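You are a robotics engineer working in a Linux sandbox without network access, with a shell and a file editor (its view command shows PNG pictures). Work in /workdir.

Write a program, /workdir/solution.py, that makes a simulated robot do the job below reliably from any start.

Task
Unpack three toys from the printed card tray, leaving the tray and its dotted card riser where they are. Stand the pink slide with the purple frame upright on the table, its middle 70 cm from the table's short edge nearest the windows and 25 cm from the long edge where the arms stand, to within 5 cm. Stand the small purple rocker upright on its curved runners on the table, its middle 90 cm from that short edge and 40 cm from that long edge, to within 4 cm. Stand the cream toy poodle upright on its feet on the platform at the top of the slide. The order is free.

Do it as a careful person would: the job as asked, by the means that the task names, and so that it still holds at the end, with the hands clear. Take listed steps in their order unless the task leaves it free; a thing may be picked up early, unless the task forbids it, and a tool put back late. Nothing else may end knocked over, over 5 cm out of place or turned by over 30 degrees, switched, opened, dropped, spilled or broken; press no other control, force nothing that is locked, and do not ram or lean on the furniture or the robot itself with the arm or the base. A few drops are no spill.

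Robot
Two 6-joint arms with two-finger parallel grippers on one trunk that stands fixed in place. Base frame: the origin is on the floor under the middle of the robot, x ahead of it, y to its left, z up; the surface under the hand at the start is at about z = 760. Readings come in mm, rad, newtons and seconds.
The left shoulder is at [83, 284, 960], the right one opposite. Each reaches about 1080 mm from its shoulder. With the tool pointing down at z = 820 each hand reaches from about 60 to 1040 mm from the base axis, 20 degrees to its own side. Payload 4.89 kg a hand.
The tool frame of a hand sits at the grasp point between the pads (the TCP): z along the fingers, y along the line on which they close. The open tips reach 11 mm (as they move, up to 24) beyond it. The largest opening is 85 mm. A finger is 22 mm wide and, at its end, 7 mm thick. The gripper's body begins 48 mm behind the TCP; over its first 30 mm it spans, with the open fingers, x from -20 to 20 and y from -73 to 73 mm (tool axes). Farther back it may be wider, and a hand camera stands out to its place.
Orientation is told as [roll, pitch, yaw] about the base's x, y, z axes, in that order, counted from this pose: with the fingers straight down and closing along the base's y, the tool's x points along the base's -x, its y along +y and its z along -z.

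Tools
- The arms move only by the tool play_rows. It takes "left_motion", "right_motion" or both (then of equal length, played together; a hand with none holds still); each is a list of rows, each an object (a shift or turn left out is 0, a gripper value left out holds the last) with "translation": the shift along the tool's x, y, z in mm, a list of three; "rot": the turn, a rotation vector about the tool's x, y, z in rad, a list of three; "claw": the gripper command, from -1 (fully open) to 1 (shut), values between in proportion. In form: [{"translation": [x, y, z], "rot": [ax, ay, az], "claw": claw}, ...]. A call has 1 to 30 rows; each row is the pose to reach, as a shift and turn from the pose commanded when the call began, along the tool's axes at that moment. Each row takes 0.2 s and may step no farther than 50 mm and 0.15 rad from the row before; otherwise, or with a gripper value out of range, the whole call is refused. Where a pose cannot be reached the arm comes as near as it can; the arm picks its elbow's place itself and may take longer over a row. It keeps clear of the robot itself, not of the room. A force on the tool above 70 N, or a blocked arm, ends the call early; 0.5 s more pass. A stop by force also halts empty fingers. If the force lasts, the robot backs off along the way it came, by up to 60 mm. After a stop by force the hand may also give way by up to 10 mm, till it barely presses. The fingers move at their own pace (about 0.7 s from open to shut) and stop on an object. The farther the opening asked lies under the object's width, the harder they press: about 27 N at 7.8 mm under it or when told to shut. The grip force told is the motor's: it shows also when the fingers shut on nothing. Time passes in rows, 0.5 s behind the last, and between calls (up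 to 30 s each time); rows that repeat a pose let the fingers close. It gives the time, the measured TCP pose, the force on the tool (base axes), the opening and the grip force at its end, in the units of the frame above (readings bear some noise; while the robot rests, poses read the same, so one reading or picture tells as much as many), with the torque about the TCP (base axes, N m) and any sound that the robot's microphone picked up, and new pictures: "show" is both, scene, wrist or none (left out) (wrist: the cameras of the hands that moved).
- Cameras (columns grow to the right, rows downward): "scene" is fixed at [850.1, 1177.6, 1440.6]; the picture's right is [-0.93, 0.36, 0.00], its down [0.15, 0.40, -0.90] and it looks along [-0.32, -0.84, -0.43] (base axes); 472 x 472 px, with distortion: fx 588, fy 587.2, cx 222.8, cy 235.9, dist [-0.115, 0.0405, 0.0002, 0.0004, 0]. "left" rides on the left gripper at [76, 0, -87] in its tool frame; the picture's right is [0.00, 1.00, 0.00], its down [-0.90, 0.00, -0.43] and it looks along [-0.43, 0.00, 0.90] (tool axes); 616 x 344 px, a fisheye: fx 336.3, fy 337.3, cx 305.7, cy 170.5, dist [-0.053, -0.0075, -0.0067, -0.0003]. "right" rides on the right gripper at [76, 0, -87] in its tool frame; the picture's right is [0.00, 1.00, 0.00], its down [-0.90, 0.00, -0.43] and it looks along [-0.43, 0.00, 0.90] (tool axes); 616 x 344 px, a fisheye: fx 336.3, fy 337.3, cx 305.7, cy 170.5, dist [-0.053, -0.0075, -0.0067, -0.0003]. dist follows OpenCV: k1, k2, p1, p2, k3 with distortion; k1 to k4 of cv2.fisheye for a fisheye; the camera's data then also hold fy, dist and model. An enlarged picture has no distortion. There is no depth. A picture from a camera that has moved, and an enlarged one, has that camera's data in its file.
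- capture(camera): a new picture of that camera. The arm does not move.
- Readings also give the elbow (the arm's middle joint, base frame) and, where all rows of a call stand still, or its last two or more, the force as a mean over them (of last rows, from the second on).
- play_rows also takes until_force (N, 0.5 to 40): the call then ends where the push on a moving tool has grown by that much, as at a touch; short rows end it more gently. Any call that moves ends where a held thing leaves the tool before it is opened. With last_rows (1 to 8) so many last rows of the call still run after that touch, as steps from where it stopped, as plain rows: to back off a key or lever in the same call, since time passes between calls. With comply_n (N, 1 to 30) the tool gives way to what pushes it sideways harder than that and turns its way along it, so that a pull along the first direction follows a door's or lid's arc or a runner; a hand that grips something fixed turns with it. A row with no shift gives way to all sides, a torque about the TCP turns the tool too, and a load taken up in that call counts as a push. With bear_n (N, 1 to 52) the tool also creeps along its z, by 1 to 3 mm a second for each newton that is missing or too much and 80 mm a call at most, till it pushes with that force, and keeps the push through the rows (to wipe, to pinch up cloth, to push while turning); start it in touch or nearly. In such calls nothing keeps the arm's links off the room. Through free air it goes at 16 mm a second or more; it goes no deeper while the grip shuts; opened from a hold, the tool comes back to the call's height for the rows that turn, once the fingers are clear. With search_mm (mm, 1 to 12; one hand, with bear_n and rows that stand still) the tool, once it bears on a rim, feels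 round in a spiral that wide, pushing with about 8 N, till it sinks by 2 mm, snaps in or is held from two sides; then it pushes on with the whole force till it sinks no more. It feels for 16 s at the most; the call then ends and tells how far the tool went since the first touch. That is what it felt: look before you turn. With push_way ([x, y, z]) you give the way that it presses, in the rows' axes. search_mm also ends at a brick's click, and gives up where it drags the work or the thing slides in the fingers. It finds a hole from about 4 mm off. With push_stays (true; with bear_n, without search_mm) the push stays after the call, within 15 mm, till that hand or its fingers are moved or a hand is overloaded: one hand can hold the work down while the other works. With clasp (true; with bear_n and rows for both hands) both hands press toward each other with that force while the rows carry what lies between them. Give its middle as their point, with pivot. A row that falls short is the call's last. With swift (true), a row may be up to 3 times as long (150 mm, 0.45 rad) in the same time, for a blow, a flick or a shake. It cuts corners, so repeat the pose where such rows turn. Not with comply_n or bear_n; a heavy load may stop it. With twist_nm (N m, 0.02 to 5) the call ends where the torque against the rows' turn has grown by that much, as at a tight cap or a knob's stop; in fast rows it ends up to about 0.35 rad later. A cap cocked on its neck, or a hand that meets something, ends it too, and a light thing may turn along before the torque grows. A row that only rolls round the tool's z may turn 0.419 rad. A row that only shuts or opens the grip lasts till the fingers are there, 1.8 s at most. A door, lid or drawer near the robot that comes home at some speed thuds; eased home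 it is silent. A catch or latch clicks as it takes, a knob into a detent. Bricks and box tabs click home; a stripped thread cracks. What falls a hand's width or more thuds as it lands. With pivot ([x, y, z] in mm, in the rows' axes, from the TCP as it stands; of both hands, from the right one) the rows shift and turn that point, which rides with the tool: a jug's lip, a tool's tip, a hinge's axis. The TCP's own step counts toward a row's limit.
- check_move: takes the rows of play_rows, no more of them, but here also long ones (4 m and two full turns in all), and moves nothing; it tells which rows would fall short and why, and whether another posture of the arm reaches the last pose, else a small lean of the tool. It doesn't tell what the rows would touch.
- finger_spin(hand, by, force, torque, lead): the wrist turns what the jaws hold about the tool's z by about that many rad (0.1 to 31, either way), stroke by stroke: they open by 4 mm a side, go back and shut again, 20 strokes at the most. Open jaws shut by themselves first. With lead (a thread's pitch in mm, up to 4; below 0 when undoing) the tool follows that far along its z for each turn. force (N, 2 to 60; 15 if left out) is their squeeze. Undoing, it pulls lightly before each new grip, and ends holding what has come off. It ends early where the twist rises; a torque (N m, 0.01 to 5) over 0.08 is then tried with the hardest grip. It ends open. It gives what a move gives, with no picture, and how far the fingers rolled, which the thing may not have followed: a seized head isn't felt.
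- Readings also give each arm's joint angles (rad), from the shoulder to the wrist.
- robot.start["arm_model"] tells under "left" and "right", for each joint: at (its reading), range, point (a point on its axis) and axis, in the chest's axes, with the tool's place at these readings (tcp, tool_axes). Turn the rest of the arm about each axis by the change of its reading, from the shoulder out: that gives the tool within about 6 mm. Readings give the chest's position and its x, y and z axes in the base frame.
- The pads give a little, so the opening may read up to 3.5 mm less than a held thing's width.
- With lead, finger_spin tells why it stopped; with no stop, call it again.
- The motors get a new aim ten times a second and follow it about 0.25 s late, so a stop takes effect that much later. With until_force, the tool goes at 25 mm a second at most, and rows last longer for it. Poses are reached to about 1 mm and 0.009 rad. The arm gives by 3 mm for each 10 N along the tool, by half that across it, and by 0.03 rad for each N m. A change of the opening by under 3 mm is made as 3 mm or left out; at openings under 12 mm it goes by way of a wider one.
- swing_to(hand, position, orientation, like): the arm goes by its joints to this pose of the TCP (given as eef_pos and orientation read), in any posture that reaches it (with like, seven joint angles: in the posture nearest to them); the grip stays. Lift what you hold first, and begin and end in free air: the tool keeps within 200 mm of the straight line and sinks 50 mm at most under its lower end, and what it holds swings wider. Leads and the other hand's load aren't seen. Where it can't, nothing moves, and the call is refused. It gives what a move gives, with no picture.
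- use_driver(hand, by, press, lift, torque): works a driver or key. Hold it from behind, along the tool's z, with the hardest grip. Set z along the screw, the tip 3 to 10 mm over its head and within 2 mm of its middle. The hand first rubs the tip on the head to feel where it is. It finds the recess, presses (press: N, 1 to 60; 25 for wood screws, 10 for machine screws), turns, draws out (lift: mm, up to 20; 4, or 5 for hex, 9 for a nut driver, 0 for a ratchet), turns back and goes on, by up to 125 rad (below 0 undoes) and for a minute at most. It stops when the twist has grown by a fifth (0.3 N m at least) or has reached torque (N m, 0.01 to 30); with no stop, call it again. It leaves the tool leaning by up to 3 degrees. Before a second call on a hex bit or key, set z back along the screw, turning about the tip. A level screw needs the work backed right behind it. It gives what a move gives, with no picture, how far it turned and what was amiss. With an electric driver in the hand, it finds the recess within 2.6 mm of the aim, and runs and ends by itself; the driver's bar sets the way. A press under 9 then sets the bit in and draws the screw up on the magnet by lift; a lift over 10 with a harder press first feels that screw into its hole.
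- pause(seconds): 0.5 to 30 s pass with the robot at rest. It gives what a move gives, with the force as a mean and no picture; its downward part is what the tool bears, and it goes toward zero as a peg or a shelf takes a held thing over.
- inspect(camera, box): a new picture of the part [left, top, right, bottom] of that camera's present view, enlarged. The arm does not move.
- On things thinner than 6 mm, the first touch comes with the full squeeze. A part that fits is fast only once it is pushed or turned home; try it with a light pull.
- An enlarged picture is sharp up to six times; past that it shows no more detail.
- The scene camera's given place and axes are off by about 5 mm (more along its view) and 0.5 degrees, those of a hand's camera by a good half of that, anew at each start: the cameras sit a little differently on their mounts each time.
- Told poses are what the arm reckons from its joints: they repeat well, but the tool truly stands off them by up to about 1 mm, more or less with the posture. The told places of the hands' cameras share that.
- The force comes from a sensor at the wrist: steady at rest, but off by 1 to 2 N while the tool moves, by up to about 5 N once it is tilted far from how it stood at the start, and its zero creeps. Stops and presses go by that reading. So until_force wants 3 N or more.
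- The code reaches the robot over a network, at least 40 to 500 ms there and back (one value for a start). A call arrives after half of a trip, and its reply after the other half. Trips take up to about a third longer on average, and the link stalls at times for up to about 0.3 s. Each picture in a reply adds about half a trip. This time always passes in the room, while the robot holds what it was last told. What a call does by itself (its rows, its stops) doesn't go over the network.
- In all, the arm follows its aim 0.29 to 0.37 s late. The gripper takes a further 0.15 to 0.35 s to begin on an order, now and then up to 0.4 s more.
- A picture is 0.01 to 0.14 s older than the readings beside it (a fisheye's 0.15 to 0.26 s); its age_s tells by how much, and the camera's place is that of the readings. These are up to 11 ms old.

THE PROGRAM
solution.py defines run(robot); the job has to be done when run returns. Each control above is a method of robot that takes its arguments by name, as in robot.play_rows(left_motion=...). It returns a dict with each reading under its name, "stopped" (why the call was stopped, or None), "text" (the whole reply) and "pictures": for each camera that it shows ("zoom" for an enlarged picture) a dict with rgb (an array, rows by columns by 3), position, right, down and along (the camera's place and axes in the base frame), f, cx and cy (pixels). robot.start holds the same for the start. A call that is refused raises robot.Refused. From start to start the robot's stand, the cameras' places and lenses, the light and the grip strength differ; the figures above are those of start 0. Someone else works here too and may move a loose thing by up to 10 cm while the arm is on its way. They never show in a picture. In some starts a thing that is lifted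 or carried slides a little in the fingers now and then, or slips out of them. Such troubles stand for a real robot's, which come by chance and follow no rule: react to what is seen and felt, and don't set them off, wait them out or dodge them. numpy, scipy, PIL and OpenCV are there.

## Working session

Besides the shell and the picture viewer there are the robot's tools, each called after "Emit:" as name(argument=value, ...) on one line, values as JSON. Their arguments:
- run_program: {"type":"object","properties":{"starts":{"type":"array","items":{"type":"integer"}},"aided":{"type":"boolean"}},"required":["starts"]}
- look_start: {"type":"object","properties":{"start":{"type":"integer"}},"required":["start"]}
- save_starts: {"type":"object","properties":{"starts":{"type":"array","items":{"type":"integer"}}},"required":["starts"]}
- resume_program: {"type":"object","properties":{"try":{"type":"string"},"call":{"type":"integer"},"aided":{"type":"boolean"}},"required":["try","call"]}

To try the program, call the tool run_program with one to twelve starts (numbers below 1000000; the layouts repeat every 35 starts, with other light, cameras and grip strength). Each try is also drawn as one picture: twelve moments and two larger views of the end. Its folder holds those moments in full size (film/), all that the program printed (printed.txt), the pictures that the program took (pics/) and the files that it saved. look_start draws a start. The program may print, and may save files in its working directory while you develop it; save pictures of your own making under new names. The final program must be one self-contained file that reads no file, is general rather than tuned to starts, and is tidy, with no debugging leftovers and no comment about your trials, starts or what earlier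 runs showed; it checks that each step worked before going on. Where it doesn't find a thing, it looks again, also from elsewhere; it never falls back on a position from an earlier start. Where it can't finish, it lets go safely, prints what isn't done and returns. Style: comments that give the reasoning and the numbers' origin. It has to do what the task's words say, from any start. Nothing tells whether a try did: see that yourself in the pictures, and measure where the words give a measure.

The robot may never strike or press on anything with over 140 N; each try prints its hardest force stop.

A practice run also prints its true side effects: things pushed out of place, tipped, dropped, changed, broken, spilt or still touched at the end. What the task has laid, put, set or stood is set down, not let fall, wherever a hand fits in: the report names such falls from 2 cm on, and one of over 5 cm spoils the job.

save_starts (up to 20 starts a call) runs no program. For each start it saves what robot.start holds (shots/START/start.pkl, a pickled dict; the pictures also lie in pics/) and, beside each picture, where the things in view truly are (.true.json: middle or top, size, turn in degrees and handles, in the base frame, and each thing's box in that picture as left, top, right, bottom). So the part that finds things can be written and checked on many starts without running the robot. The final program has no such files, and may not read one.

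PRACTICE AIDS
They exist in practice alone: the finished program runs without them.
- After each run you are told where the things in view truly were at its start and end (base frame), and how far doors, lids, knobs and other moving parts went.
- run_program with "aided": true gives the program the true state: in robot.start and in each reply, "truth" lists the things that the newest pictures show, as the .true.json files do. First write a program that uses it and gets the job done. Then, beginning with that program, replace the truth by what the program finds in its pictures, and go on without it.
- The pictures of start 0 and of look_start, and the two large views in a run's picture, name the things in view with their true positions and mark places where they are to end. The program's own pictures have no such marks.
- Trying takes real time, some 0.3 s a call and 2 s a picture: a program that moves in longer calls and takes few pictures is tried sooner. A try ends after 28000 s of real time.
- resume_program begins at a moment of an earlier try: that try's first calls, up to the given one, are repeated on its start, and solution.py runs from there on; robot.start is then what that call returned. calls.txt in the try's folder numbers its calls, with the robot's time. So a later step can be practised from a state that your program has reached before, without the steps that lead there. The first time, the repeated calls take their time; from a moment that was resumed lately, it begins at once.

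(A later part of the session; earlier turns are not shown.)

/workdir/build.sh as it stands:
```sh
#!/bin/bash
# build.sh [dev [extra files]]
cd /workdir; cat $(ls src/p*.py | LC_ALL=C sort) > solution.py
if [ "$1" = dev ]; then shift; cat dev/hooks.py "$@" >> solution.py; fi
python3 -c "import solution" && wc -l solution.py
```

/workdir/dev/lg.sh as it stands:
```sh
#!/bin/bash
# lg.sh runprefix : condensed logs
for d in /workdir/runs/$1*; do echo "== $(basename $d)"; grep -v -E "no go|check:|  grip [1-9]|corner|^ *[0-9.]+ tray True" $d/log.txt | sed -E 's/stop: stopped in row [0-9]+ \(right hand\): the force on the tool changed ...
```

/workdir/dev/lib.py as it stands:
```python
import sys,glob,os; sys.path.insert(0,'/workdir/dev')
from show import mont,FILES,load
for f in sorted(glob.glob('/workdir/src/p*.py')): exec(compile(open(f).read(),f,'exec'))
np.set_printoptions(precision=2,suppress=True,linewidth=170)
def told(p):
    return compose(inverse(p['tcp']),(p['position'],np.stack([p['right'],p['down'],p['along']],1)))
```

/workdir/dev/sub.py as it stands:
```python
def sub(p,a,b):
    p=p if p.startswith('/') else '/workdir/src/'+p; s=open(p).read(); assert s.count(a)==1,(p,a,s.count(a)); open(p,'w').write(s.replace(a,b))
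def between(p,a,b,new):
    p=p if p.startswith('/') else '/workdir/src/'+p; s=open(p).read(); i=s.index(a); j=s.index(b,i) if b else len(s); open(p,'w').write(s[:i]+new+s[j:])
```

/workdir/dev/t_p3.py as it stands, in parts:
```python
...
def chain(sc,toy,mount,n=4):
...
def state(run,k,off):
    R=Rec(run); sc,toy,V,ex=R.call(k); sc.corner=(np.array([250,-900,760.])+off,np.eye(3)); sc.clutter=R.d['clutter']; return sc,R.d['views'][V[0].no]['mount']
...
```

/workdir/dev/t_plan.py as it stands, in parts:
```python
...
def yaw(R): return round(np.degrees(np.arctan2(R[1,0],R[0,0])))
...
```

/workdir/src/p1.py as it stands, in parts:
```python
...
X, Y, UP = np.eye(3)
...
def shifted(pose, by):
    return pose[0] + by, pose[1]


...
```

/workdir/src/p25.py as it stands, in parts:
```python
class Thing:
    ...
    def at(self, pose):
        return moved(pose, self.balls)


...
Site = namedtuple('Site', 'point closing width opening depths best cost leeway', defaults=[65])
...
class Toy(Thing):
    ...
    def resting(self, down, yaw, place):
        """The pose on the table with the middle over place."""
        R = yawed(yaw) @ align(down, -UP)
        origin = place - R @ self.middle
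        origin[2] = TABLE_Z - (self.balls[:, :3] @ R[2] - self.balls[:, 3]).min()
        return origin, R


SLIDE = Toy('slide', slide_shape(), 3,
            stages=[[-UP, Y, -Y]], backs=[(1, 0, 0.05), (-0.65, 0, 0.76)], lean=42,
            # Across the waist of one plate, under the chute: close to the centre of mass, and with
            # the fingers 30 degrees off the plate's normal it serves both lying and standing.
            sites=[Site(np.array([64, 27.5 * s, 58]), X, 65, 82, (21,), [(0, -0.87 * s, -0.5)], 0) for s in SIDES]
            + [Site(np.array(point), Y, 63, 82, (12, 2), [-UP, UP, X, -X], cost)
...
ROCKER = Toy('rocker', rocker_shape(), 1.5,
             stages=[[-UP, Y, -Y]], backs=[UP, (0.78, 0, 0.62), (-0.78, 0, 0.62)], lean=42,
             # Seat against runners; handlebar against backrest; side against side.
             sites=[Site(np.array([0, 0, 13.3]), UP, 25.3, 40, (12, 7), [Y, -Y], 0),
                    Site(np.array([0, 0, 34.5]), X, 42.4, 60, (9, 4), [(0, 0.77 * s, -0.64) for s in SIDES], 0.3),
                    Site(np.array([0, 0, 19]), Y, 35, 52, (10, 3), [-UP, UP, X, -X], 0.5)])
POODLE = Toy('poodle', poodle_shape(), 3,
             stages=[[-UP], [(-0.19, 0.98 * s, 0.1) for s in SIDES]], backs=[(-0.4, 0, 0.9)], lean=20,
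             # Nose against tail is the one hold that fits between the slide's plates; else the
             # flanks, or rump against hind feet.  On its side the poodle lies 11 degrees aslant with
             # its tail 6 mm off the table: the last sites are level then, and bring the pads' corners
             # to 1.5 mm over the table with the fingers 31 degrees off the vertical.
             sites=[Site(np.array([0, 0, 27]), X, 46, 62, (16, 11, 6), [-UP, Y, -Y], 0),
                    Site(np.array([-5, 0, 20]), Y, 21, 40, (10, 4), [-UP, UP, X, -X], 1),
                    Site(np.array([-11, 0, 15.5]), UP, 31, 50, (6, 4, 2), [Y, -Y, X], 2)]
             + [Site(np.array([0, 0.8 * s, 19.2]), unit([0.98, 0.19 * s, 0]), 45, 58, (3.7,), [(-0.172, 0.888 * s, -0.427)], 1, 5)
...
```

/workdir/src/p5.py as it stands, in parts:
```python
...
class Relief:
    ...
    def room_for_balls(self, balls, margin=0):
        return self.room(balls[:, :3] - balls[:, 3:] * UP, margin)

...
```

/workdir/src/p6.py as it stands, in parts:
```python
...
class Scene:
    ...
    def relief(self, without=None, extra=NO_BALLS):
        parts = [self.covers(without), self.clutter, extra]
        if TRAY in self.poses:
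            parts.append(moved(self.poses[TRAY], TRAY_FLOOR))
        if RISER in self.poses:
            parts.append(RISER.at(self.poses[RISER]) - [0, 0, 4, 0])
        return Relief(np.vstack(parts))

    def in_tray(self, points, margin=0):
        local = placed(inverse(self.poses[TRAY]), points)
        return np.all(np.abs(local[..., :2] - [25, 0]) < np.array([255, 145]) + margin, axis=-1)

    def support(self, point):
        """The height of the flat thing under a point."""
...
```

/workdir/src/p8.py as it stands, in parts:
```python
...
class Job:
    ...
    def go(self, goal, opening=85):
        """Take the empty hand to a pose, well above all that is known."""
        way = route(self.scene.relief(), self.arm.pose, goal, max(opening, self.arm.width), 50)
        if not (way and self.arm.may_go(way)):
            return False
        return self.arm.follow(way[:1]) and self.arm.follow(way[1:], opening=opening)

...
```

```bash
cd /workdir && cat dev/t_p3.py dev/ov.py dev/rec.py; python3 dev/ov.py 017_start27:37 
```

```text
from rec import *
from t_plan import goals,yaw
import collections,time,sys
def chain(sc,toy,mount,n=4):
    seq=[]; t0=time.time()
    for it in range(n):
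        pl=Planner(sc,toy,goals(sc,toy)); ok=False
        for g,place in pl.moves(mount,collections.Counter()):
            tool=compose(sc.poses[toy],g.tool); w=pl.way(tool,g,place)
            wi=route(sc.relief(),upright_tool((500,-100,1050),0),backed(tool),g.site.opening,40)
            if w and wi: ok=True; break
        if not ok: seq.append('NONE'); break
        done=any(place is p for p in pl.goals)
        seq.append('s%d c%.1f t%.1f/%.1f %s'%([id(s) for s in toy.sites].index(id(g.site)),g.cost,pl.tightness(sc.poses[toy],g),pl.tightness(place,g),'GOAL' if done else '%s@%s'%((-place[1][2]).round().astype(int),place[0][:2].round().astype(int)))); sc.poses[toy]=place
        d=-place[1][2]
        if max(toy.rests@d)<.99: n=max([r for r in toy.rests if abs(r[1])>.9],key=lambda r:r@d); R=align(place[1]@n,-UP)@place[1]; sc.poses[toy]=toy.resting(n,yaw(R@align(n,-UP).T),placed(place,toy.middle))
        if done: break
    return ' | '.join(seq)+' %.0fs'%(time.time()-t0)
def state(run,k,off):
    R=Rec(run); sc,toy,V,ex=R.call(k); sc.corner=(np.array([250,-900,760.])+off,np.eye(3)); sc.clutter=R.d['clutter']; return sc,R.d['views'][V[0].no]['mount']
if __name__=='__main__':
    for s in (3,4): 
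        g=[g for g in POODLE.grasps if g.site is POODLE.sites[s]]; pose=POODLE.resting(POODLE.rests[1 if s==3 else 2],0,np.array([500,0,760.]))
        print(len(g),[(angle(compose(pose,x.tool)[1][:,2],-UP).round(1),(placed(compose(pose,x.tool),gripper_points(45))[:,2].min()-760).round(2)) for x in g])
    for run,k,off in (('014_start20',34,(0,-50,0)),('014_start20',50,(0,-50,0)),('014_start21',43,(50,-50,0)),('014_start22',76,(100,0,0))):
        sc,m=state(run,k,off); print(run,sc.middle(POODLE).round(),chain(sc,POODLE,m))
from rec import *
import sys
ims=[]
for a in sys.argv[1:]:
    run,ks=a.split(':'); R=Rec(run)
    for k in map(int,ks.split(',')):
        sc,toy,V,ex=R.call(k); kind=R.calls[k]['kind']
        if kind=='in_hand':
            pose=compose(V[0].tool,ex[0]); h=sc.in_hand(toy,V[0],ex[0],toy.sites[ex[1]])
            ims.append(overlay(sc.silhouettes(toy,V,pose,.3*toy.radius+12)[0],pose,compose(V[0].tool,h))); continue
        pose=sc.poses.get(toy) or (ex[0]-toy.middle,np.eye(3))
        ims+=[overlay(s,pose) for s in sc.silhouettes(toy,V,pose,20)]
mont(ims,4,300)
from lib import *
import pickle
TH={t.name:t for t in (SLIDE,ROCKER,POODLE,TRAY,RISER)}
HT={'slide':138,'rocker':45,'poodle':38}
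class Rec:
    def __init__(s,run):
        s.dir=glob.glob(f'/workdir/runs/{run}*')[0]; s.d=pickle.load(open(s.dir+'/rec.pkl','rb')); s.calls=s.d['calls']
    def view(s,k):
        v=s.d['views'][k]; p=dict(v['picture']); p['rgb']=cv2.imdecode(p['rgb'],1); V=View(p,v['tool'],v['width'],v['mount']); V.truth=v['truth']; V.no=k; return V
    def call(s,k):
        c=s.calls[k]; sc=Scene(); sc.white=c['white']; sc.poses={TH[n]:p for n,p in c['poses'].items()}
        return sc,TH[c['toy']],[s.view(i) for i in c['views'] if i is not None],c['extra']
def overlay(s,*poses):
    p=s.patch; im=np.clip(p.rgb,0,255).astype(np.uint8)
    for m,c in [(s.seen,(0,255,0)),(p.hidden,(0,0,255))]+[(p.draw(s.thing.at(q)),c) for q,c in zip(poses,((255,255,0),(255,0,0)))]:
        cs,_=cv2.findContours(m.astype(np.uint8),cv2.RETR_LIST,cv2.CHAIN_APPROX_NONE); cv2.drawContours(im,cs,-1,c,1)
    return im
```

View /tmp/m.png

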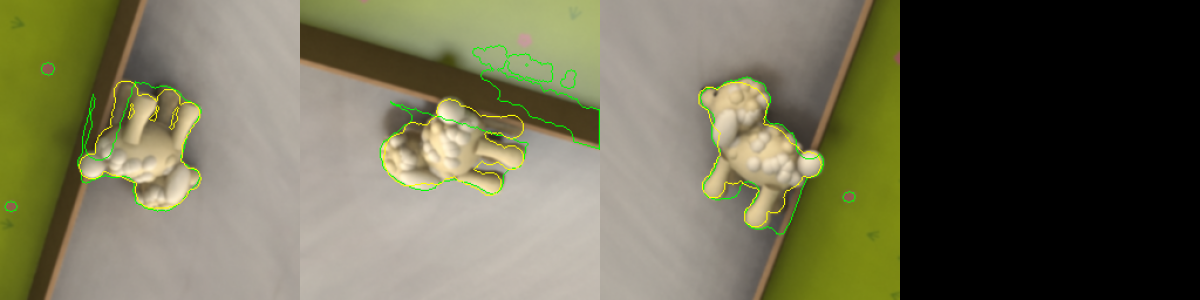

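```bash
cd /workdir/dev && python3 - <<'E'
from sub import *
sub('p25.py',"""                    Site(np.array([-11, 0, 15.5]), UP, 31, 50, (6, 4, 2), [Y, -Y, X], 2)]""",
"""                    Site(np.array([6, 0, 19.3]), UP, 38, 52, (7, 5, 3), [Y, -Y, -X], 1.5),
                    Site(np.array([-11, 0, 15.5]), UP, 31, 50, (6, 4, 2), [Y, -Y, X], 2)]""")
sub('p25.py',"""             # flanks, or rump against hind feet.  On its side the poodle lies 11 degrees aslant with
             # its tail 6 mm off the table: the last sites are level then, and bring the pads' corners
             # to 1.5 mm over the table with the fingers 31 degrees off the vertical.""",
"""             # flanks, head against forefeet, or rump against hind feet.  On its side the poodle lies
             # 11 degrees aslant with its tail 6 mm off the table: the last sites are level then, and
             # bring the pads' corners to 1.5 mm over the table with the fingers 31 degrees off the vertical.""")
E
cat > t_cov.py <<'E'
from t_p3 import *
import copy
toy={'p':POODLE,'r':ROCKER,'s':SLIDE}[sys.argv[1]]; N=int(sys.argv[2]); rng=np.random.default_rng(int(sys.argv[3]) if len(sys.argv)>3 else 0)
sc,m=state('017_start27',37,(50,0,0))
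if toy is POODLE: print('27:',chain(copy.copy(sc),POODLE,m,5))
sc,m=state('017_start27',37,(50,0,0))
base=dict(sc.poses); sc0,_=state('017_start27',3,(50,0,0))
if toy is not POODLE: base[POODLE]=sc0.poses[POODLE]
if toy is SLIDE: base[ROCKER]=sc0.poses[ROCKER]
bad=0
for i in range(N):
    while True:
        sc.poses=dict(base); sc.poses.pop(toy,None)
        p=np.array([rng.uniform(330,720),rng.uniform(-280,260),760]); d=toy.rests[rng.integers(len(toy.rests))]
        pose=toy.resting(d,rng.uniform(0,360),p); pose=shifted(pose,UP*(sc.support(p+UP*40)-760))
        if sc.relief().room_for_balls(toy.at(pose),2)>-1.5: break
    sc.poses[toy]=pose; r=chain(sc,toy,m,5); ok='GOAL' in r; bad+=not ok
    if not ok: print(p[:2].round(),d.round(1),yaw(pose[1]),'tray' if sc.in_tray(p) else '',r,flush=True)
print(bad,'of',N)
E
timeout 560 python3 t_cov.py p 40
```

```text
27: s2 c2.8 t1.2/0.8 [ 0 -1  0]@[ 798 -224] | s4 c1.0 t0.8/0.0 [ 0  0 -1]@[ 780 -230] | s0 c0.0 t0.0/0.7 GOAL 12s
[447. -52.] [-0.4  0.   0.9] -170  NONE 1s
[562. -98.] [-0.4  0.   0.9] 140  NONE 1s
[419.  57.] [-0.2 -1.   0.1] 18 tray NONE 1s
[ 556. -119.] [-0.4  0.   0.9] -108  NONE 1s
[524.   6.] [-0.2 -1.   0.1] -89  NONE 1s
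[ 549. -124.] [-0.2 -1.   0.1] -78  NONE 1s
[651. -56.] [-0.4  0.   0.9] -176  NONE 1s
[ 667. -248.] [-0.4  0.   0.9] -43  s1 c1.9 t0.0/0.6 [0 0 1]@[ 730 -150] | NONE 14s
8 of 40
```

```bash
cd /workdir && grep -n "19.3" src/p25.py; head -12 src/p1.py; ls runs | tail -5
```

```text
105:                    Site(np.array([6, 0, 19.3]), UP, 38, 52, (7, 5, 3), [Y, -Y, -X], 1.5),
import functools
import itertools
from collections import Counter, namedtuple

import cv2
import numpy as np
from scipy.optimize import least_squares
from scipy.spatial.distance import cdist
from scipy.spatial.transform import Rotation

# Units are mm, rad and N.  A pose is a pair (origin, 3x3 matrix whose columns are the axes).
TABLE_Z = 760.0                    # from the robot's description
016_start24
016_start25
017_start26
017_start27
017_start28
```

```bash
cd /workdir && python3 - <<'E'
s=open('src/p1.py').read()
doc='''"""Unpack the slide, the rocker and the poodle from the card tray and stand them in their places.

The right arm does the whole job with its hand camera.  It finds the table's corner, the tray and
the riser, then takes each toy in turn through the same loop:

  look   fit a model of the toy to its colours in three close views, whatever way up it lies;
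  plan   choose a hold that leaves the hand room both where the toy is and where it is to stand,
         by way of a rest on the open table if no single hold serves both;
  move   look again just before gripping, watch the toy in the fingers, lower it till it is felt
         to stand, and let go.

A toy counts as done only when it is seen in place with the hand clear, so one that someone has
moved, or that has slipped, simply goes through the loop again.
"""
'''
open('src/p1.py','w').write(doc+s)
E
./build.sh dev
```

```text
1577 solution.py
```

Emit:
run_program(starts=[100,101,102,103,104,105])

```text
start 100: the program ran to its end; ended at 868 s after 425 calls; force stops 0; side effects: puppy tipped; picture: runs/018_start100/film.png
truly, at the start (base frame, mm): toy rocker middle [310.0, 120.0, 809.0], turned 72.0 degrees; marble table centre top [730.0, 110.0, 760.0], turned 90.0 degrees; toy slide middle [438.0, 148.0, 794.0], turned 72.0 degrees; marble table window end top [650.0, -430.0, 760.0], turned 90.0 degrees; toy poodle middle [328.0, 186.0, 811.0], turned -80.0 degrees; slide platform top [440.0, 211.0, 794.0], turned 72.0 degrees; tray side flap middle [500.0, 500.0, 792.0], turned to 41.0 degrees (shut 0.0, open 85.0); cut plastic tie middle [479.0, 374.0, 765.0], turned 90.0 degrees; cut plastic tie middle [473.0, 409.0, 765.0], turned 90.0 degrees; cut plastic tie middle [493.0, 440.0, 765.0], turned 90.0 degrees; cut plastic tie middle [468.0, 347.0, 765.0], turned 90.0 degrees; tray corner tab middle [364.0, 524.0, 817.0], turned to 30.0 degrees (shut 0.0, open 85.0); cut plastic tie middle [399.0, 420.0, 765.0], turned 90.0 degrees; tray front tab middle [623.0, 452.0, 774.0], turned to 38.0 degrees (shut 0.0, open 85.0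); printed card tray middle [427.0, 253.0, 808.0], turned 72.0 degrees; tray front flap middle [563.0, 219.0, 771.0], turned to 14.0 degrees (shut 0.0, open 85.0)
truly, at the end (base frame, mm): toy rocker middle [697.0, 2.0, 783.0], turned 45.0 degrees; marble table centre top [730.0, 110.0, 760.0], turned 90.0 degrees; toy slide middle [548.0, -201.0, 829.0], turned 46.0 degrees; marble table window end top [650.0, -430.0, 760.0], turned 90.0 degrees; toy poodle middle [388.0, 180.0, 779.0], turned -56.0 degrees; slide platform top [590.0, -157.0, 847.0], turned 46.0 degrees; dotted card riser middle [306.0, 153.0, 777.0], turned 72.0 degrees; printed card tray middle [427.0, 253.0, 808.0], turned 72.0 degrees; tray front flap middle [563.0, 219.0, 771.0], turned to 14.0 degrees (shut 0.0, open 85.0); cut plastic tie middle [468.0, 347.0, 765.0], turned 90.0 degrees; cut plastic tie middle [479.0, 374.0, 765.0], turned 90.0 degrees; cut plastic tie middle [399.0, 420.0, 765.0], turned 90.0 degrees; cut plastic tie middle [473.0, 409.0, 765.0], turned 90.0 degrees; tray corner tab middle [364.0, 524.0, 817.0], turned to 30.0 degrees (shut 0.0, open 85.0)
truly, parts that move: tray side flap turns from 0 (shut) to 85 (open) degrees: 41 at the start, 41 to 41.1 on the way, 41.1 at the end; tray corner tab turns from 0 (shut) to 85 (open) degrees: 30 at the start, 30 to 30 on the way, 30 at the end; tray front tab turns from 0 (shut) to 85 (open) degrees: 38 at the start, 38 to 38 on the way, 38 at the end; tray front flap turns from 0 (shut) to 85 (open) degrees: 14 at the start, 14 to 14 on the way, 14 at the end; blue dress doll right hair lock end turns from 0 (shut) to 130 (open) degrees: 0 at the start, 0 to 0 on the way, 0 at the end; blue dress doll head turns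 from 0 (shut) to 50 (open) degrees: 0.9 at the start, 0.9 to 0.9 on the way, 0.9 at the end; blue dress doll right arm turns from 0 (shut) to 170 (open) degrees: -18.7 at the start, -18.7 to -18.7 on the way, -18.7 at the end; blue dress doll right leg turns from 0 (shut) to 90 (open) degrees: 39 at the start, 39 to 39 on the way, 39 at the end
Not in place: poodle

start 101: the program ran to its end; ended at 4279 s after 2182 calls; force stops 1, the hardest at 81 N; side effects: none; picture: runs/018_start101/film.png
truly, at the start (base frame, mm): toy rocker middle [360.0, 120.0, 809.0], turned 72.0 degrees; marble table centre top [780.0, 110.0, 760.0], turned 90.0 degrees; toy slide middle [488.0, 148.0, 794.0], turned 72.0 degrees; marble table window end top [700.0, -430.0, 760.0], turned 90.0 degrees; toy poodle middle [378.0, 186.0, 811.0], turned -80.0 degrees; slide platform top [490.0, 211.0, 794.0], turned 72.0 degrees; tray side flap middle [550.0, 500.0, 792.0], turned to 41.0 degrees (shut 0.0, open 85.0); cut plastic tie middle [529.0, 374.0, 765.0], turned 90.0 degrees; cut plastic tie middle [523.0, 409.0, 765.0], turned 90.0 degrees; cut plastic tie middle [518.0, 347.0, 765.0], turned 90.0 degrees; cut plastic tie middle [543.0, 440.0, 765.0], turned 90.0 degrees; cut plastic tie middle [611.0, 371.0, 765.0], turned 90.0 degrees; tray corner tab middle [414.0, 524.0, 817.0], turned to 30.0 degrees (shut 0.0, open 85.0); cut plastic tie middle [449.0, 420.0, 765.0], turned 90.0 degrees; tray front tab middle [673.0, 452.0, 774.0], turned to 38.0 degrees (shut 0.0, open 85.0); printed card tray middle [477.0, 253.0, 808.0], turned 72.0 degrees
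truly, at the end (base frame, mm): toy rocker middle [747.0, 4.0, 783.0], turned 30.0 degrees; marble table centre top [780.0, 110.0, 760.0], turned 90.0 degrees; toy slide middle [595.0, -198.0, 829.0], turned 59.0 degrees; marble table window end top [700.0, -430.0, 760.0], turned 90.0 degrees; toy poodle middle [629.0, -145.0, 865.0], turned -128.0 degrees; slide platform top [625.0, -145.0, 847.0], turned 59.0 degrees; blue dress doll head middle [723.0, -400.0, 774.0], turned to 0.9 degrees (shut 0.0, open 50.0); blue dress doll left arm middle [759.0, -384.0, 769.0], turned to -18.9 degrees (shut 0.0, open 170.0); blue dress doll left hair lock middle [743.0, -386.0, 762.0], turned to 0.0 degrees (shut 0.0, open 80.0); blue dress doll left hair lock end middle [763.0, -380.0, 763.0], turned to -0.0 degrees (shut 0.0, open 130.0); blue dress doll left leg middle [797.0, -392.0, 784.0], turned to 37.0 degrees (shut 0.0, open 90.0); blue dress doll middle [760.0, -400.0, 773.0], turned 90.0 degrees; blue dress doll right leg middle [796.0, -408.0, 785.0], turned to 39.0 degrees (shut 0.0, open 90.0); blue dress doll right arm middle [759.0, -416.0, 769.0], turned to -18.7 degrees (shut 0.0, open 170.0); blue dress doll right hair lock middle [743.0, -420.0, 762.0], turned to -0.0 degrees (shut 0.0, open 80.0); blue dress doll right hair lock end middle [765.0, -434.0, 763.0], turned to 0.0 degrees (shut 0.0, open 130.0)
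truly, parts that move: tray side flap turns from 0 (shut) to 85 (open) degrees: 41 at the start, 41 to 41.1 on the way, 41.1 at the end; tray corner tab turns from 0 (shut) to 85 (open) degrees: 30 at the start, 30 to 30 on the way, 30 at the end; tray front tab turns from 0 (shut) to 85 (open) degrees: 38 at the start, 38 to 38 on the way, 38 at the end; blue dress doll head turns from 0 (shut) to 50 (open) degrees: 0.9 at the start, 0.9 to 0.9 on the way, 0.9 at the end; blue dress doll left arm turns from 0 (shut) to 170 (open) degrees: -18.9 at the start, -18.9 to -18.9 on the way, -18.9 at the end; blue dress doll left hair lock turns from 0 (shut) to 80 (open) degrees: 0 at the start, 0 to 0 on the way, 0 at the end; blue dress doll left hair lock end turns from 0 (shut) to 130 (open) degrees: -0 at the start, -0 to -0 on the way, -0 at the end; blue dress doll left leg turns from 0 (shut) to 90 (open) degrees: 37 at the start, 37 to 37 on the way, 37 at the end
Not in place: rocker

start 102: the program ran to its end; ended at 854 s after 421 calls; force stops 0; side effects: puppy tipped; picture: runs/018_start102/film.png
truly, at the start (base frame, mm): toy rocker middle [310.0, 120.0, 809.0], turned 72.0 degrees; marble table centre top [730.0, 110.0, 760.0], turned 90.0 degrees; toy slide middle [438.0, 148.0, 794.0], turned 72.0 degrees; marble table window end top [650.0, -430.0, 760.0], turned 90.0 degrees; toy poodle middle [328.0, 187.0, 811.0], turned -80.0 degrees; slide platform top [440.0, 211.0, 794.0], turned 72.0 degrees; tray front tab middle [623.0, 452.0, 774.0], turned to 38.0 degrees (shut 0.0, open 85.0); tray side flap middle [500.0, 501.0, 792.0], turned to 41.0 degrees (shut 0.0, open 85.0); cut plastic tie middle [479.0, 375.0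, 765.0], turned 90.0 degrees; cut plastic tie middle [493.0, 440.0, 765.0], turned 90.0 degrees; cut plastic tie middle [473.0, 410.0, 765.0], turned 90.0 degrees; cut plastic tie middle [468.0, 347.0, 765.0], turned 90.0 degrees; tray front flap middle [563.0, 219.0, 771.0], turned to 14.0 degrees (shut 0.0, open 85.0); cut plastic tie middle [399.0, 420.0, 765.0], turned 90.0 degrees; tray corner tab middle [364.0, 524.0, 817.0], turned to 30.0 degrees (shut 0.0, open 85.0); printed card tray middle [426.0, 253.0, 808.0], turned 72.0 degrees
truly, at the end (base frame, mm): toy rocker middle [703.0, -5.0, 783.0], turned 31.0 degrees; marble table centre top [730.0, 110.0, 760.0], turned 90.0 degrees; toy slide middle [544.0, -205.0, 829.0], turned 26.0 degrees; marble table window end top [650.0, -430.0, 760.0], turned 90.0 degrees; toy poodle middle [537.0, 85.0, 775.0], turned 69.0 degrees; slide platform top [598.0, -178.0, 847.0], turned 26.0 degrees; tray front flap middle [563.0, 219.0, 771.0], turned to 14.0 degrees (shut 0.0, open 85.0); dotted card riser middle [306.0, 153.0, 777.0], turned 72.0 degrees; printed card tray middle [426.0, 253.0, 808.0], turned 72.0 degrees; cut plastic tie middle [468.0, 347.0, 765.0], turned 90.0 degrees; tray corner tab middle [364.0, 524.0, 817.0], turned to 30.0 degrees (shut 0.0, open 85.0)
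truly, parts that move: tray front tab turns from 0 (shut) to 85 (open) degrees: 38 at the start, 38 to 38 on the way, 38 at the end; tray side flap turns from 0 (shut) to 85 (open) degrees: 41 at the start, 41 to 41.1 on the way, 41.1 at the end; tray front flap turns from 0 (shut) to 85 (open) degrees: 14 at the start, 14 to 14 on the way, 14 at the end; tray corner tab turns from 0 (shut) to 85 (open) degrees: 30 at the start, 30 to 30 on the way, 30 at the end; blue dress doll head turns from 0 (shut) to 50 (open) degrees: 0.9 at the start, 0.9 to 0.9 on the way, 0.9 at the end; blue dress doll right hair lock end turns from 0 (shut) to 130 (open) degrees: 0 at the start, 0 to 0 on the way, 0 at the end; blue dress doll right arm turns from 0 (shut) to 170 (open) degrees: -18.7 at the start, -18.7 to -18.7 on the way, -18.7 at the end; blue dress doll right leg turns from 0 (shut) to 90 (open) degrees: 39 at the start, 39 to 39 on the way, 39 at the end
Not in place: poodle

start 103: the program ran to its end; ended at 457 s after 257 calls; force stops 0; side effects: none; picture: runs/018_start103/film.png
truly, at the start (base frame, mm): toy rocker middle [360.0, 120.0, 809.0], turned 72.0 degrees; marble table centre top [780.0, 110.0, 760.0], turned 90.0 degrees; toy slide middle [488.0, 148.0, 794.0], turned 72.0 degrees; marble table window end top [700.0, -430.0, 760.0], turned 90.0 degrees; toy poodle middle [378.0, 186.0, 811.0], turned -80.0 degrees; slide platform top [490.0, 211.0, 794.0], turned 72.0 degrees; cut plastic tie middle [529.0, 374.0, 765.0], turned 90.0 degrees; cut plastic tie middle [518.0, 347.0, 765.0], turned 90.0 degrees; tray front flap middle [613.0, 219.0, 771.0], turned to 14.0 degrees (shut 0.0, open 85.0); tray side flap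 middle [550.0, 500.0, 792.0], turned to 41.0 degrees (shut 0.0, open 85.0); cut plastic tie middle [523.0, 409.0, 765.0], turned 90.0 degrees; tray front tab middle [673.0, 452.0, 774.0], turned to 38.0 degrees (shut 0.0, open 85.0); cut plastic tie middle [543.0, 440.0, 765.0], turned 90.0 degrees; printed card tray middle [477.0, 253.0, 808.0], turned 72.0 degrees; cut plastic tie middle [449.0, 420.0, 765.0], turned 90.0 degrees; tray corner tab middle [414.0, 524.0, 817.0], turned to 30.0 degrees (shut 0.0, open 85.0)
truly, at the end (base frame, mm): toy rocker middle [742.0, 3.0, 783.0], turned 30.0 degrees; marble table centre top [780.0, 110.0, 760.0], turned 90.0 degrees; toy slide middle [592.0, -201.0, 829.0], turned -45.0 degrees; marble table window end top [700.0, -430.0, 760.0], turned 90.0 degrees; toy poodle middle [636.0, -244.0, 865.0], turned -45.0 degrees; slide platform top [635.0, -244.0, 847.0], turned -45.0 degrees; blue dress doll head middle [723.0, -400.0, 774.0], turned to 0.9 degrees (shut 0.0, open 50.0); blue dress doll left arm middle [759.0, -384.0, 769.0], turned to -18.9 degrees (shut 0.0, open 170.0); blue dress doll left hair lock middle [743.0, -386.0, 762.0], turned to 0.0 degrees (shut 0.0, open 80.0); blue dress doll middle [760.0, -400.0, 773.0], turned 90.0 degrees; blue dress doll left leg middle [797.0, -392.0, 784.0], turned to 37.0 degrees (shut 0.0, open 90.0); blue dress doll left hair lock end middle [763.0, -380.0, 763.0], turned to -0.0 degrees (shut 0.0, open 130.0); blue dress doll right leg middle [796.0, -408.0, 785.0], turned to 39.0 degrees (shut 0.0, open 90.0); blue dress doll right arm middle [759.0, -416.0, 769.0], turned to -18.7 degrees (shut 0.0, open 170.0); blue dress doll right hair lock middle [743.0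, -420.0, 762.0], turned to -0.0 degrees (shut 0.0, open 80.0); blue dress doll right hair lock end middle [765.0, -434.0, 763.0], turned to 0.0 degrees (shut 0.0, open 130.0)
truly, parts that move: tray front flap turns from 0 (shut) to 85 (open) degrees: 14 at the start, 14 to 14 on the way, 14 at the end; tray side flap turns from 0 (shut) to 85 (open) degrees: 41 at the start, 41 to 41.1 on the way, 41.1 at the end; tray front tab turns from 0 (shut) to 85 (open) degrees: 38 at the start, 38 to 38 on the way, 38 at the end; tray corner tab turns from 0 (shut) to 85 (open) degrees: 30 at the start, 30 to 30 on the way, 30 at the end; blue dress doll head turns from 0 (shut) to 50 (open) degrees: 0.9 at the start, 0.9 to 0.9 on the way, 0.9 at the end; blue dress doll left hair lock turns from 0 (shut) to 80 (open) degrees: 0 at the start, 0 to 0 on the way, 0 at the end; blue dress doll left arm turns from 0 (shut) to 170 (open) degrees: -18.9 at the start, -18.9 to -18.9 on the way, -18.9 at the end; blue dress doll left hair lock end turns from 0 (shut) to 130 (open) degrees: -0 at the start, -0 to -0 on the way, -0 at the end
All three toys stand where they should.

start 104: the program ran to its end; ended at 483 s after 255 calls; force stops 0; side effects: none; picture: runs/018_start104/film.png
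truly, at the start (base frame, mm): toy rocker middle [310.0, 120.0, 809.0], turned 72.0 degrees; marble table centre top [730.0, 110.0, 760.0], turned 90.0 degrees; toy slide middle [438.0, 148.0, 794.0], turned 72.0 degrees; marble table window end top [650.0, -430.0, 760.0], turned 90.0 degrees; toy poodle middle [328.0, 187.0, 811.0], turned -80.0 degrees; slide platform top [440.0, 211.0, 794.0], turned 72.0 degrees; tray front tab middle [623.0, 452.0, 774.0], turned to 38.0 degrees (shut 0.0, open 85.0); tray side flap middle [500.0, 501.0, 792.0], turned to 41.0 degrees (shut 0.0, open 85.0); cut plastic tie middle [493.0, 440.0, 765.0], turned 90.0 degrees; cut plastic tie middle [473.0, 410.0, 765.0], turned 90.0 degrees; big doll head middle [796.0, 373.0, 775.0], turned to -0.0 degrees (shut 0.0, open 50.0); cut plastic tie middle [479.0, 375.0, 765.0], turned 90.0 degrees; tray corner tab middle [364.0, 524.0, 817.0], turned to 30.0 degrees (shut 0.0, open 85.0); cut plastic tie middle [468.0, 347.0, 765.0], turned 90.0 degrees; big doll left arm middle [864.0, 421.0, 773.0], turned to -2.0 degrees (shut 0.0, open 170.0); cut plastic tie middle [399.0, 420.0, 765.0], turned 90.0 degrees
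truly, at the end (base frame, mm): toy rocker middle [694.0, 1.0, 783.0], turned 45.0 degrees; marble table centre top [730.0, 110.0, 760.0], turned 90.0 degrees; toy slide middle [543.0, -202.0, 829.0], turned 45.0 degrees; marble table window end top [650.0, -430.0, 760.0], turned 90.0 degrees; toy poodle middle [587.0, -157.0, 865.0], turned -136.0 degrees; slide platform top [585.0, -159.0, 847.0], turned 45.0 degrees; blue dress doll head middle [673.0, -400.0, 774.0], turned to 0.9 degrees (shut 0.0, open 50.0); blue dress doll left arm middle [709.0, -384.0, 769.0], turned to -18.9 degrees (shut 0.0, open 170.0); blue dress doll left hair lock middle [693.0, -386.0, 762.0], turned to 0.0 degrees (shut 0.0, open 80.0); blue dress doll left hair lock end middle [713.0, -380.0, 763.0], turned to -0.0 degrees (shut 0.0, open 130.0); blue dress doll left leg middle [747.0, -392.0, 784.0], turned to 37.0 degrees (shut 0.0, open 90.0); blue dress doll middle [710.0, -400.0, 773.0], turned 90.0 degrees; blue dress doll right leg middle [747.0, -408.0, 785.0], turned to 39.0 degrees (shut 0.0, open 90.0); blue dress doll right arm middle [709.0, -416.0, 769.0], turned to -18.7 degrees (shut 0.0, open 170.0); blue dress doll right hair lock middle [693.0, -420.0, 762.0], turned to -0.0 degrees (shut 0.0, open 80.0); blue dress doll right hair lock end middle [715.0, -433.0, 763.0], turned to 0.0 degrees (shut 0.0, open 130.0)
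truly, parts that move: tray front tab turns from 0 (shut) to 85 (open) degrees: 38 at the start, 38 to 38 on the way, 38 at the end; tray side flap turns from 0 (shut) to 85 (open) degrees: 41 at the start, 41 to 41.1 on the way, 41.1 at the end; big doll head turns from 0 (shut) to 50 (open) degrees: -0 at the start, -0 to -0 on the way, -0 at the end; tray corner tab turns from 0 (shut) to 85 (open) degrees: 30 at the start, 30 to 30 on the way, 30 at the end; big doll left arm turns from 0 (shut) to 170 (open) degrees: -2 at the start, -2 to -2 on the way, -2 at the end; blue dress doll head turns from 0 (shut) to 50 (open) degrees: 0.9 at the start, 0.9 to 0.9 on the way, 0.9 at the end; blue dress doll left arm turns from 0 (shut) to 170 (open) degrees: -18.9 at the start, -18.9 to -18.9 on the way, -18.9 at the end; blue dress doll left hair lock turns from 0 (shut) to 80 (open) degrees: 0 at the start, 0 to 0 on the way, 0 at the end
All three toys stand where they should.

start 105: the program ran to its end; ended at 510 s after 286 calls; force stops 0; side effects: none; picture: runs/018_start105/film.png
truly, at the start (base frame, mm): toy rocker middle [260.0, 120.0, 809.0], turned 72.0 degrees; marble table centre top [680.0, 110.0, 760.0], turned 90.0 degrees; toy slide middle [388.0, 148.0, 794.0], turned 72.0 degrees; marble table window end top [600.0, -430.0, 760.0], turned 90.0 degrees; toy poodle middle [278.0, 186.0, 811.0], turned -80.0 degrees; slide platform top [390.0, 211.0, 794.0], turned 72.0 degrees; tray front tab middle [573.0, 452.0, 774.0], turned to 38.0 degrees (shut 0.0, open 85.0); cut plastic tie middle [511.0, 371.0, 765.0], turned 90.0 degrees; tray side flap middle [450.0, 500.0, 792.0], turned to 41.0 degrees (shut 0.0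, open 85.0); cut plastic tie middle [443.0, 440.0, 765.0], turned 90.0 degrees; cut plastic tie middle [429.0, 374.0, 765.0], turned 90.0 degrees; cut plastic tie middle [423.0, 409.0, 765.0], turned 90.0 degrees; cut plastic tie middle [418.0, 347.0, 765.0], turned 90.0 degrees; tray front flap middle [513.0, 219.0, 771.0], turned to 14.0 degrees (shut 0.0, open 85.0); big doll head middle [746.0, 372.0, 775.0], turned to -0.0 degrees (shut 0.0, open 50.0); tray corner tab middle [314.0, 524.0, 817.0], turned to 30.0 degrees (shut 0.0, open 85.0)
truly, at the end (base frame, mm): toy rocker middle [646.0, -1.0, 783.0], turned 60.0 degrees; marble table centre top [680.0, 110.0, 760.0], turned 90.0 degrees; toy slide middle [496.0, -203.0, 829.0], turned 31.0 degrees; marble table window end top [600.0, -430.0, 760.0], turned 90.0 degrees; toy poodle middle [547.0, -172.0, 865.0], turned -150.0 degrees; slide platform top [548.0, -171.0, 847.0], turned 31.0 degrees; blue dress doll head middle [623.0, -400.0, 774.0], turned to 0.9 degrees (shut 0.0, open 50.0); blue dress doll left arm middle [659.0, -384.0, 769.0], turned to -18.9 degrees (shut 0.0, open 170.0); blue dress doll left hair lock middle [643.0, -386.0, 762.0], turned to 0.0 degrees (shut 0.0, open 80.0); blue dress doll left leg middle [697.0, -392.0, 784.0], turned to 37.0 degrees (shut 0.0, open 90.0); blue dress doll left hair lock end middle [663.0, -380.0, 763.0], turned to -0.0 degrees (shut 0.0, open 130.0); blue dress doll middle [660.0, -400.0, 773.0], turned 90.0 degrees; blue dress doll right leg middle [696.0, -408.0, 785.0], turned to 39.0 degrees (shut 0.0, open 90.0); blue dress doll right arm middle [659.0, -416.0, 769.0], turned to -18.7 degrees (shut 0.0, open 170.0); blue dress doll right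 hair lock middle [643.0, -420.0, 762.0], turned to -0.0 degrees (shut 0.0, open 80.0); blue dress doll right hair lock end middle [665.0, -434.0, 763.0], turned to 0.0 degrees (shut 0.0, open 130.0)
truly, parts that move: tray front tab turns from 0 (shut) to 85 (open) degrees: 38 at the start, 38 to 38 on the way, 38 at the end; tray side flap turns from 0 (shut) to 85 (open) degrees: 41 at the start, 41 to 41.1 on the way, 41.1 at the end; tray front flap turns from 0 (shut) to 85 (open) degrees: 14 at the start, 14 to 14 on the way, 14 at the end; big doll head turns from 0 (shut) to 50 (open) degrees: -0 at the start, -0 to -0 on the way, -0 at the end; tray corner tab turns from 0 (shut) to 85 (open) degrees: 30 at the start, 30 to 30 on the way, 30 at the end; blue dress doll head turns from 0 (shut) to 50 (open) degrees: 0.9 at the start, 0.9 to 0.9 on the way, 0.9 at the end; blue dress doll left arm turns from 0 (shut) to 170 (open) degrees: -18.9 at the start, -18.9 to -18.9 on the way, -18.9 at the end; blue dress doll left hair lock turns from 0 (shut) to 80 (open) degrees: 0 at the start, 0 to 0 on the way, 0 at the end
All three toys stand where they should.
```

```bash
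cd /workdir; for s in 100 102; do dev/lg.sh 018_start$s 130 | awk '/PICK poodle/{p=1} p' | grep -v in_hand | head -32; done
```

```text
 521.1 PICK poodle site 0 z [ 0. -0. -10.] x [ 0. 10. -0.] c0.0 True
 524.8 #261 stop: stopped in row 9 (right hand): the held thing left the tool; F [-0.3, -0.3, 1.0] at [451.7, 146.9, 825.0]
 526.0 grip 0 -> 0.0 17.1 z 825.0
 553.1 identify @35 poodle 3 c0.59 NONE at [451.6 146.9 782. ]
 584.5 identify @36 poodle 3 c0.17 [388 180 778] y125 t59
 596.6 NO MOVE poodle
 625.3 identify @37 slide 3 c0.16 [ 547 -200 829] y45 t0
 654.1 identify @38 rocker 3 c0.10 [697 2 782] y45 t0
 682.7 identify @39 poodle 3 c0.18 [388 180 778] y125 t61
 682.7 NO MOVE poodle
 715.3 identify @40 slide 3 c0.16 [ 547 -200 829] y45 t0
 743.9 identify @41 rocker 3 c0.09 [697 2 782] y45 t0
 772.5 identify @42 poodle 3 c0.21 [388 180 777] y125 t62
 772.5 NO MOVE poodle
 805.3 identify @43 slide 3 c0.16 [ 547 -200 829] y45 t0
 834.3 identify @44 rocker 3 c0.09 [697 2 782] y45 t0
 863.2 identify @45 poodle 3 c0.20 [388 180 777] y124 t61
 863.2 NO MOVE poodle
 867.7 end cpu 56
 439.7 PICK poodle site 0 z [ 0. -0. -10.] x [ 0. 10. -0.] c0.0 True
 450.9 #225 stop: stopped in row 4 (right hand): the held thing left the tool; F [0.6, 0.7, -0.6] at [590.7, -97.4, 936.3]
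 450.9 #225 heard: thud
 452.1 grip 0 -> 0.0 34.2 z 936.0
 473.6 identify @32 poodle 3 c0.23 NONE at [590.7 -97.3 780. ]
 514.2 identify @33 poodle 3 c0.23 [537 85 776] y-115 t148
 548.0 identify @34 slide 3 c0.21 [ 544 -204 829] y25 t0
 576.5 identify @35 rocker 3 c0.11 [703 -5 782] y31 t0
 576.5 NO MOVE poodle
 611.6 identify @36 slide 3 c0.21 [ 544 -203 829] y25 t0
 640.4 identify @37 rocker 3 c0.10 [703 -4 782] y31 t0
 668.7 identify @38 poodle 3 c0.16 [537 85 777] y-114 t148
 668.7 NO MOVE poodle
 701.8 identify @39 slide 3 c0.22 [ 544 -203 829] y25 t0
 730.4 identify @40 rocker 3 c0.11 [703 -5 782] y31 t0
 758.9 identify @41 poodle 3 c0.15 [537 85 777] y-114 t149
 758.9 NO MOVE poodle
 792.3 identify @42 slide 3 c0.22 [ 544 -204 829] y25 t0
 821.0 identify @43 rocker 3 c0.09 [703 -5 782] y31 t0
 849.5 identify @44 poodle 3 c0.15 [537 85 777] y-114 t149
 849.5 NO MOVE poodle
 853.5 end cpu 53
```

```bash
cd /workdir && dev/lg.sh 018_start101 120 | grep -v "in_hand.*same" | head -70
```

```text
== 018_start101
 58.8 identify @0 slide 4 c0.29 [486 148 794] y72 t89
 58.8 identify @1 rocker 4 c0.15 [360 120 810] y72 t90
 58.8 identify @2 poodle 4 c0.83 NONE at [497.8 163.6 790. ]
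 58.8 identify @3 poodle 4 c0.72 NONE at [415. 126.5 790. ]
 58.8 identify @4 poodle 4 c0.45 NONE at [504.4 47.8 790. ]
 101.0 identify @5 poodle 3 c0.68 NONE at [408.3 143.1 790. ]
 142.6 identify @6 poodle 3 c0.76 NONE at [502.3 167.9 790. ]
 183.1 identify @7 poodle 3 c0.93 NONE at [503.1 46.6 790. ]
 212.1 identify @8 poodle 3 c1.00 NONE at [415. 129.5 790. ]
 288.0 identify @9 poodle 3 c0.73 NONE at [439.2 38.1 790. ]
 322.7 identify @10 poodle 3 c0.73 NONE at [503.1 63.8 790. ]
 357.6 identify @11 poodle 3 c0.85 NONE at [451.6 146.1 790. ]
 427.1 identify @12 poodle 3 c0.43 NONE at [546.1 30. 790. ]
 456.0 identify @13 poodle 3 c0.78 NONE at [370.6 67.9 790. ]
 490.7 identify @14 poodle 3 c0.37 NONE at [503.8 54.7 790. ]
 519.8 identify @15 slide 3 c0.32 [487 146 794] y72 t90
 531.0 confirm @16 slide c0.19 [491 147 794] y75 t90
 537.4 grip 0 -> 65.2 22.3 z 820.1
 537.4 PICK slide site 0 z [ 0. 9. -5.] x [-0. 5. 9.] c0.0 True
 564.5 #284 touch F [-0.5, 1.0, -3.6] at [658.5, -170.7, 831.4]
 564.5 SET slide True [ 595 -198 844] y45 t0
 594.3 identify @24 slide 3 c0.53 NONE at [ 594.9 -198. 843.6]
 639.8 identify @25 slide 3 c0.64 NONE at [ 637.6 -153.6 790. ]
 703.7 identify @26 slide 3 c0.63 [ 607 -220 829] y48 t0
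 732.9 identify @27 rocker 3 c0.15 [359 120 810] y73 t89
 741.7 confirm @28 rocker c0.12 [360 118 810] y74 t89
 747.3 grip 0 -> 25.3 21.9 z 822.1
 747.3 PICK rocker site 0 z [ 0. 10. 0.] x [-10. 0. 0.] c0.0 True
 764.0 #392 touch F [0.4, -0.2, 1.7] at [712.0, 8.6, 790.6]
 764.0 SET rocker True [704 13 779] y60 t90
 799.0 identify @33 rocker 3 c0.24 NONE at [704.5 13. 778.6]
 844.3 identify @34 rocker 3 c0.23 NONE at [702. 8.1 790. ]
 873.5 identify @35 rocker 3 c1.00 NONE at [978.6 202.3 790. ]
 942.2 identify @36 rocker 3 c0.25 NONE at [692.2 7.9 790. ]
 970.2 identify @37 rocker 3 c1.00 NONE at [962.9 226.9 790. ]
 983.4 identify @38 rocker 2 c1.00 NONE at [960.5 291.4 790. ]
1051.3 identify @39 rocker 3 c0.21 NONE at [697.7 -1.1 790. ]
1087.2 identify @40 rocker 3 c1.00 NONE at [971.7 174.2 790. ]
1101.0 identify @41 rocker 2 c1.00 NONE at [967.4 299. 790. ]
1127.2 identify @42 poodle 3 c0.75 NONE at [408.3 143.1 790. ]
1169.8 identify @43 poodle 3 c0.11 NONE at [545.9 37.6 790. ]
1199.1 identify @44 poodle 3 c0.49 NONE at [449.5 306.5 790. ]
1238.5 identify @45 poodle 3 c0.12 [378 187 811] y100 t0
1257.7 confirm @46 poodle c0.25 [376 187 811] y113 t0
1257.7 PICK poodle site 0 z [ 0. -0. -10.] x [ 0. 10. -0.] c0.0 False
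1286.0 identify @47 poodle 3 c0.16 [378 187 811] y99 t0
1302.7 grip 0 -> 46.0 21.6 z 825.3
1302.7 PICK poodle site 0 z [ 0. -0. -10.] x [ 0. 10. -0.] c0.0 True
1316.2 #673 stop: stopped in row 3 (right hand): the held thing left the tool; F [0.4, -0.4, 0.2] at [648.3, -175.0, 931
1317.4 grip 0 -> 0.0 17.6 z 931.9
1340.1 identify @48 poodle 3 c0.29 [ 657 -168 858] y-113 t95
1340.1 NO MOVE poodle
1376.9 identify @49 slide 3 c0.29 NONE at [ 607.1 -220. 829. ]
1417.8 identify @50 slide 3 c1.25 NONE at [698.3 7.2 790. ]
1481.5 identify @51 slide 3 c0.41 NONE at [ 644.1 -183.2 790. ]
1547.5 identify @52 slide 3 c0.25 NONE at [ 647.8 -167.2 790. ]
1577.1 identify @53 slide 3 c0.25 NONE at [700.9 -5.3 790. ]
1577.1 identify @54 slide 0 c0.25 NONE at [993.4 324.9 790. ]
1613.0 identify @55 rocker 3 c0.37 NONE at [704.5 13. 778.6]
1658.4 identify @56 rocker 3 c0.21 [704 13 778] y60 t90
1669.5 confirm @57 rocker c0.14 [699 17 778] y68 t90
1675.8 grip 0 -> 42.8 21.2 z 792.2
1675.8 PICK rocker site 1 z [ 0. 8. -6.] x [-0. 6. 8.] c0.7 True
1694.3 #876 touch F [-1.0, 0.4, -1.2] at [752.6, -10.3, 808.2]
1694.3 SET rocker True [745 2 784] y30 t0
1726.1 identify @63 rocker 3 c0.22 NONE at [745.4 2.2 783.7]
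1771.6 identify @64 rocker 3 c0.22 NONE at [743.1 3.7 790. ]
1806.2 identify @65 rocker 3 c1.43 NONE at [ 641. -161.1 790. ]
1831.1 identify @66 rocker 3 c1.00 NONE at [980. 193.5 790. ]
```

```bash
cd /workdir && python3 dev/ov.py 018_start100:39 018_start102:38 018_start101:48,33,24,5
```

```text
(no output)
```

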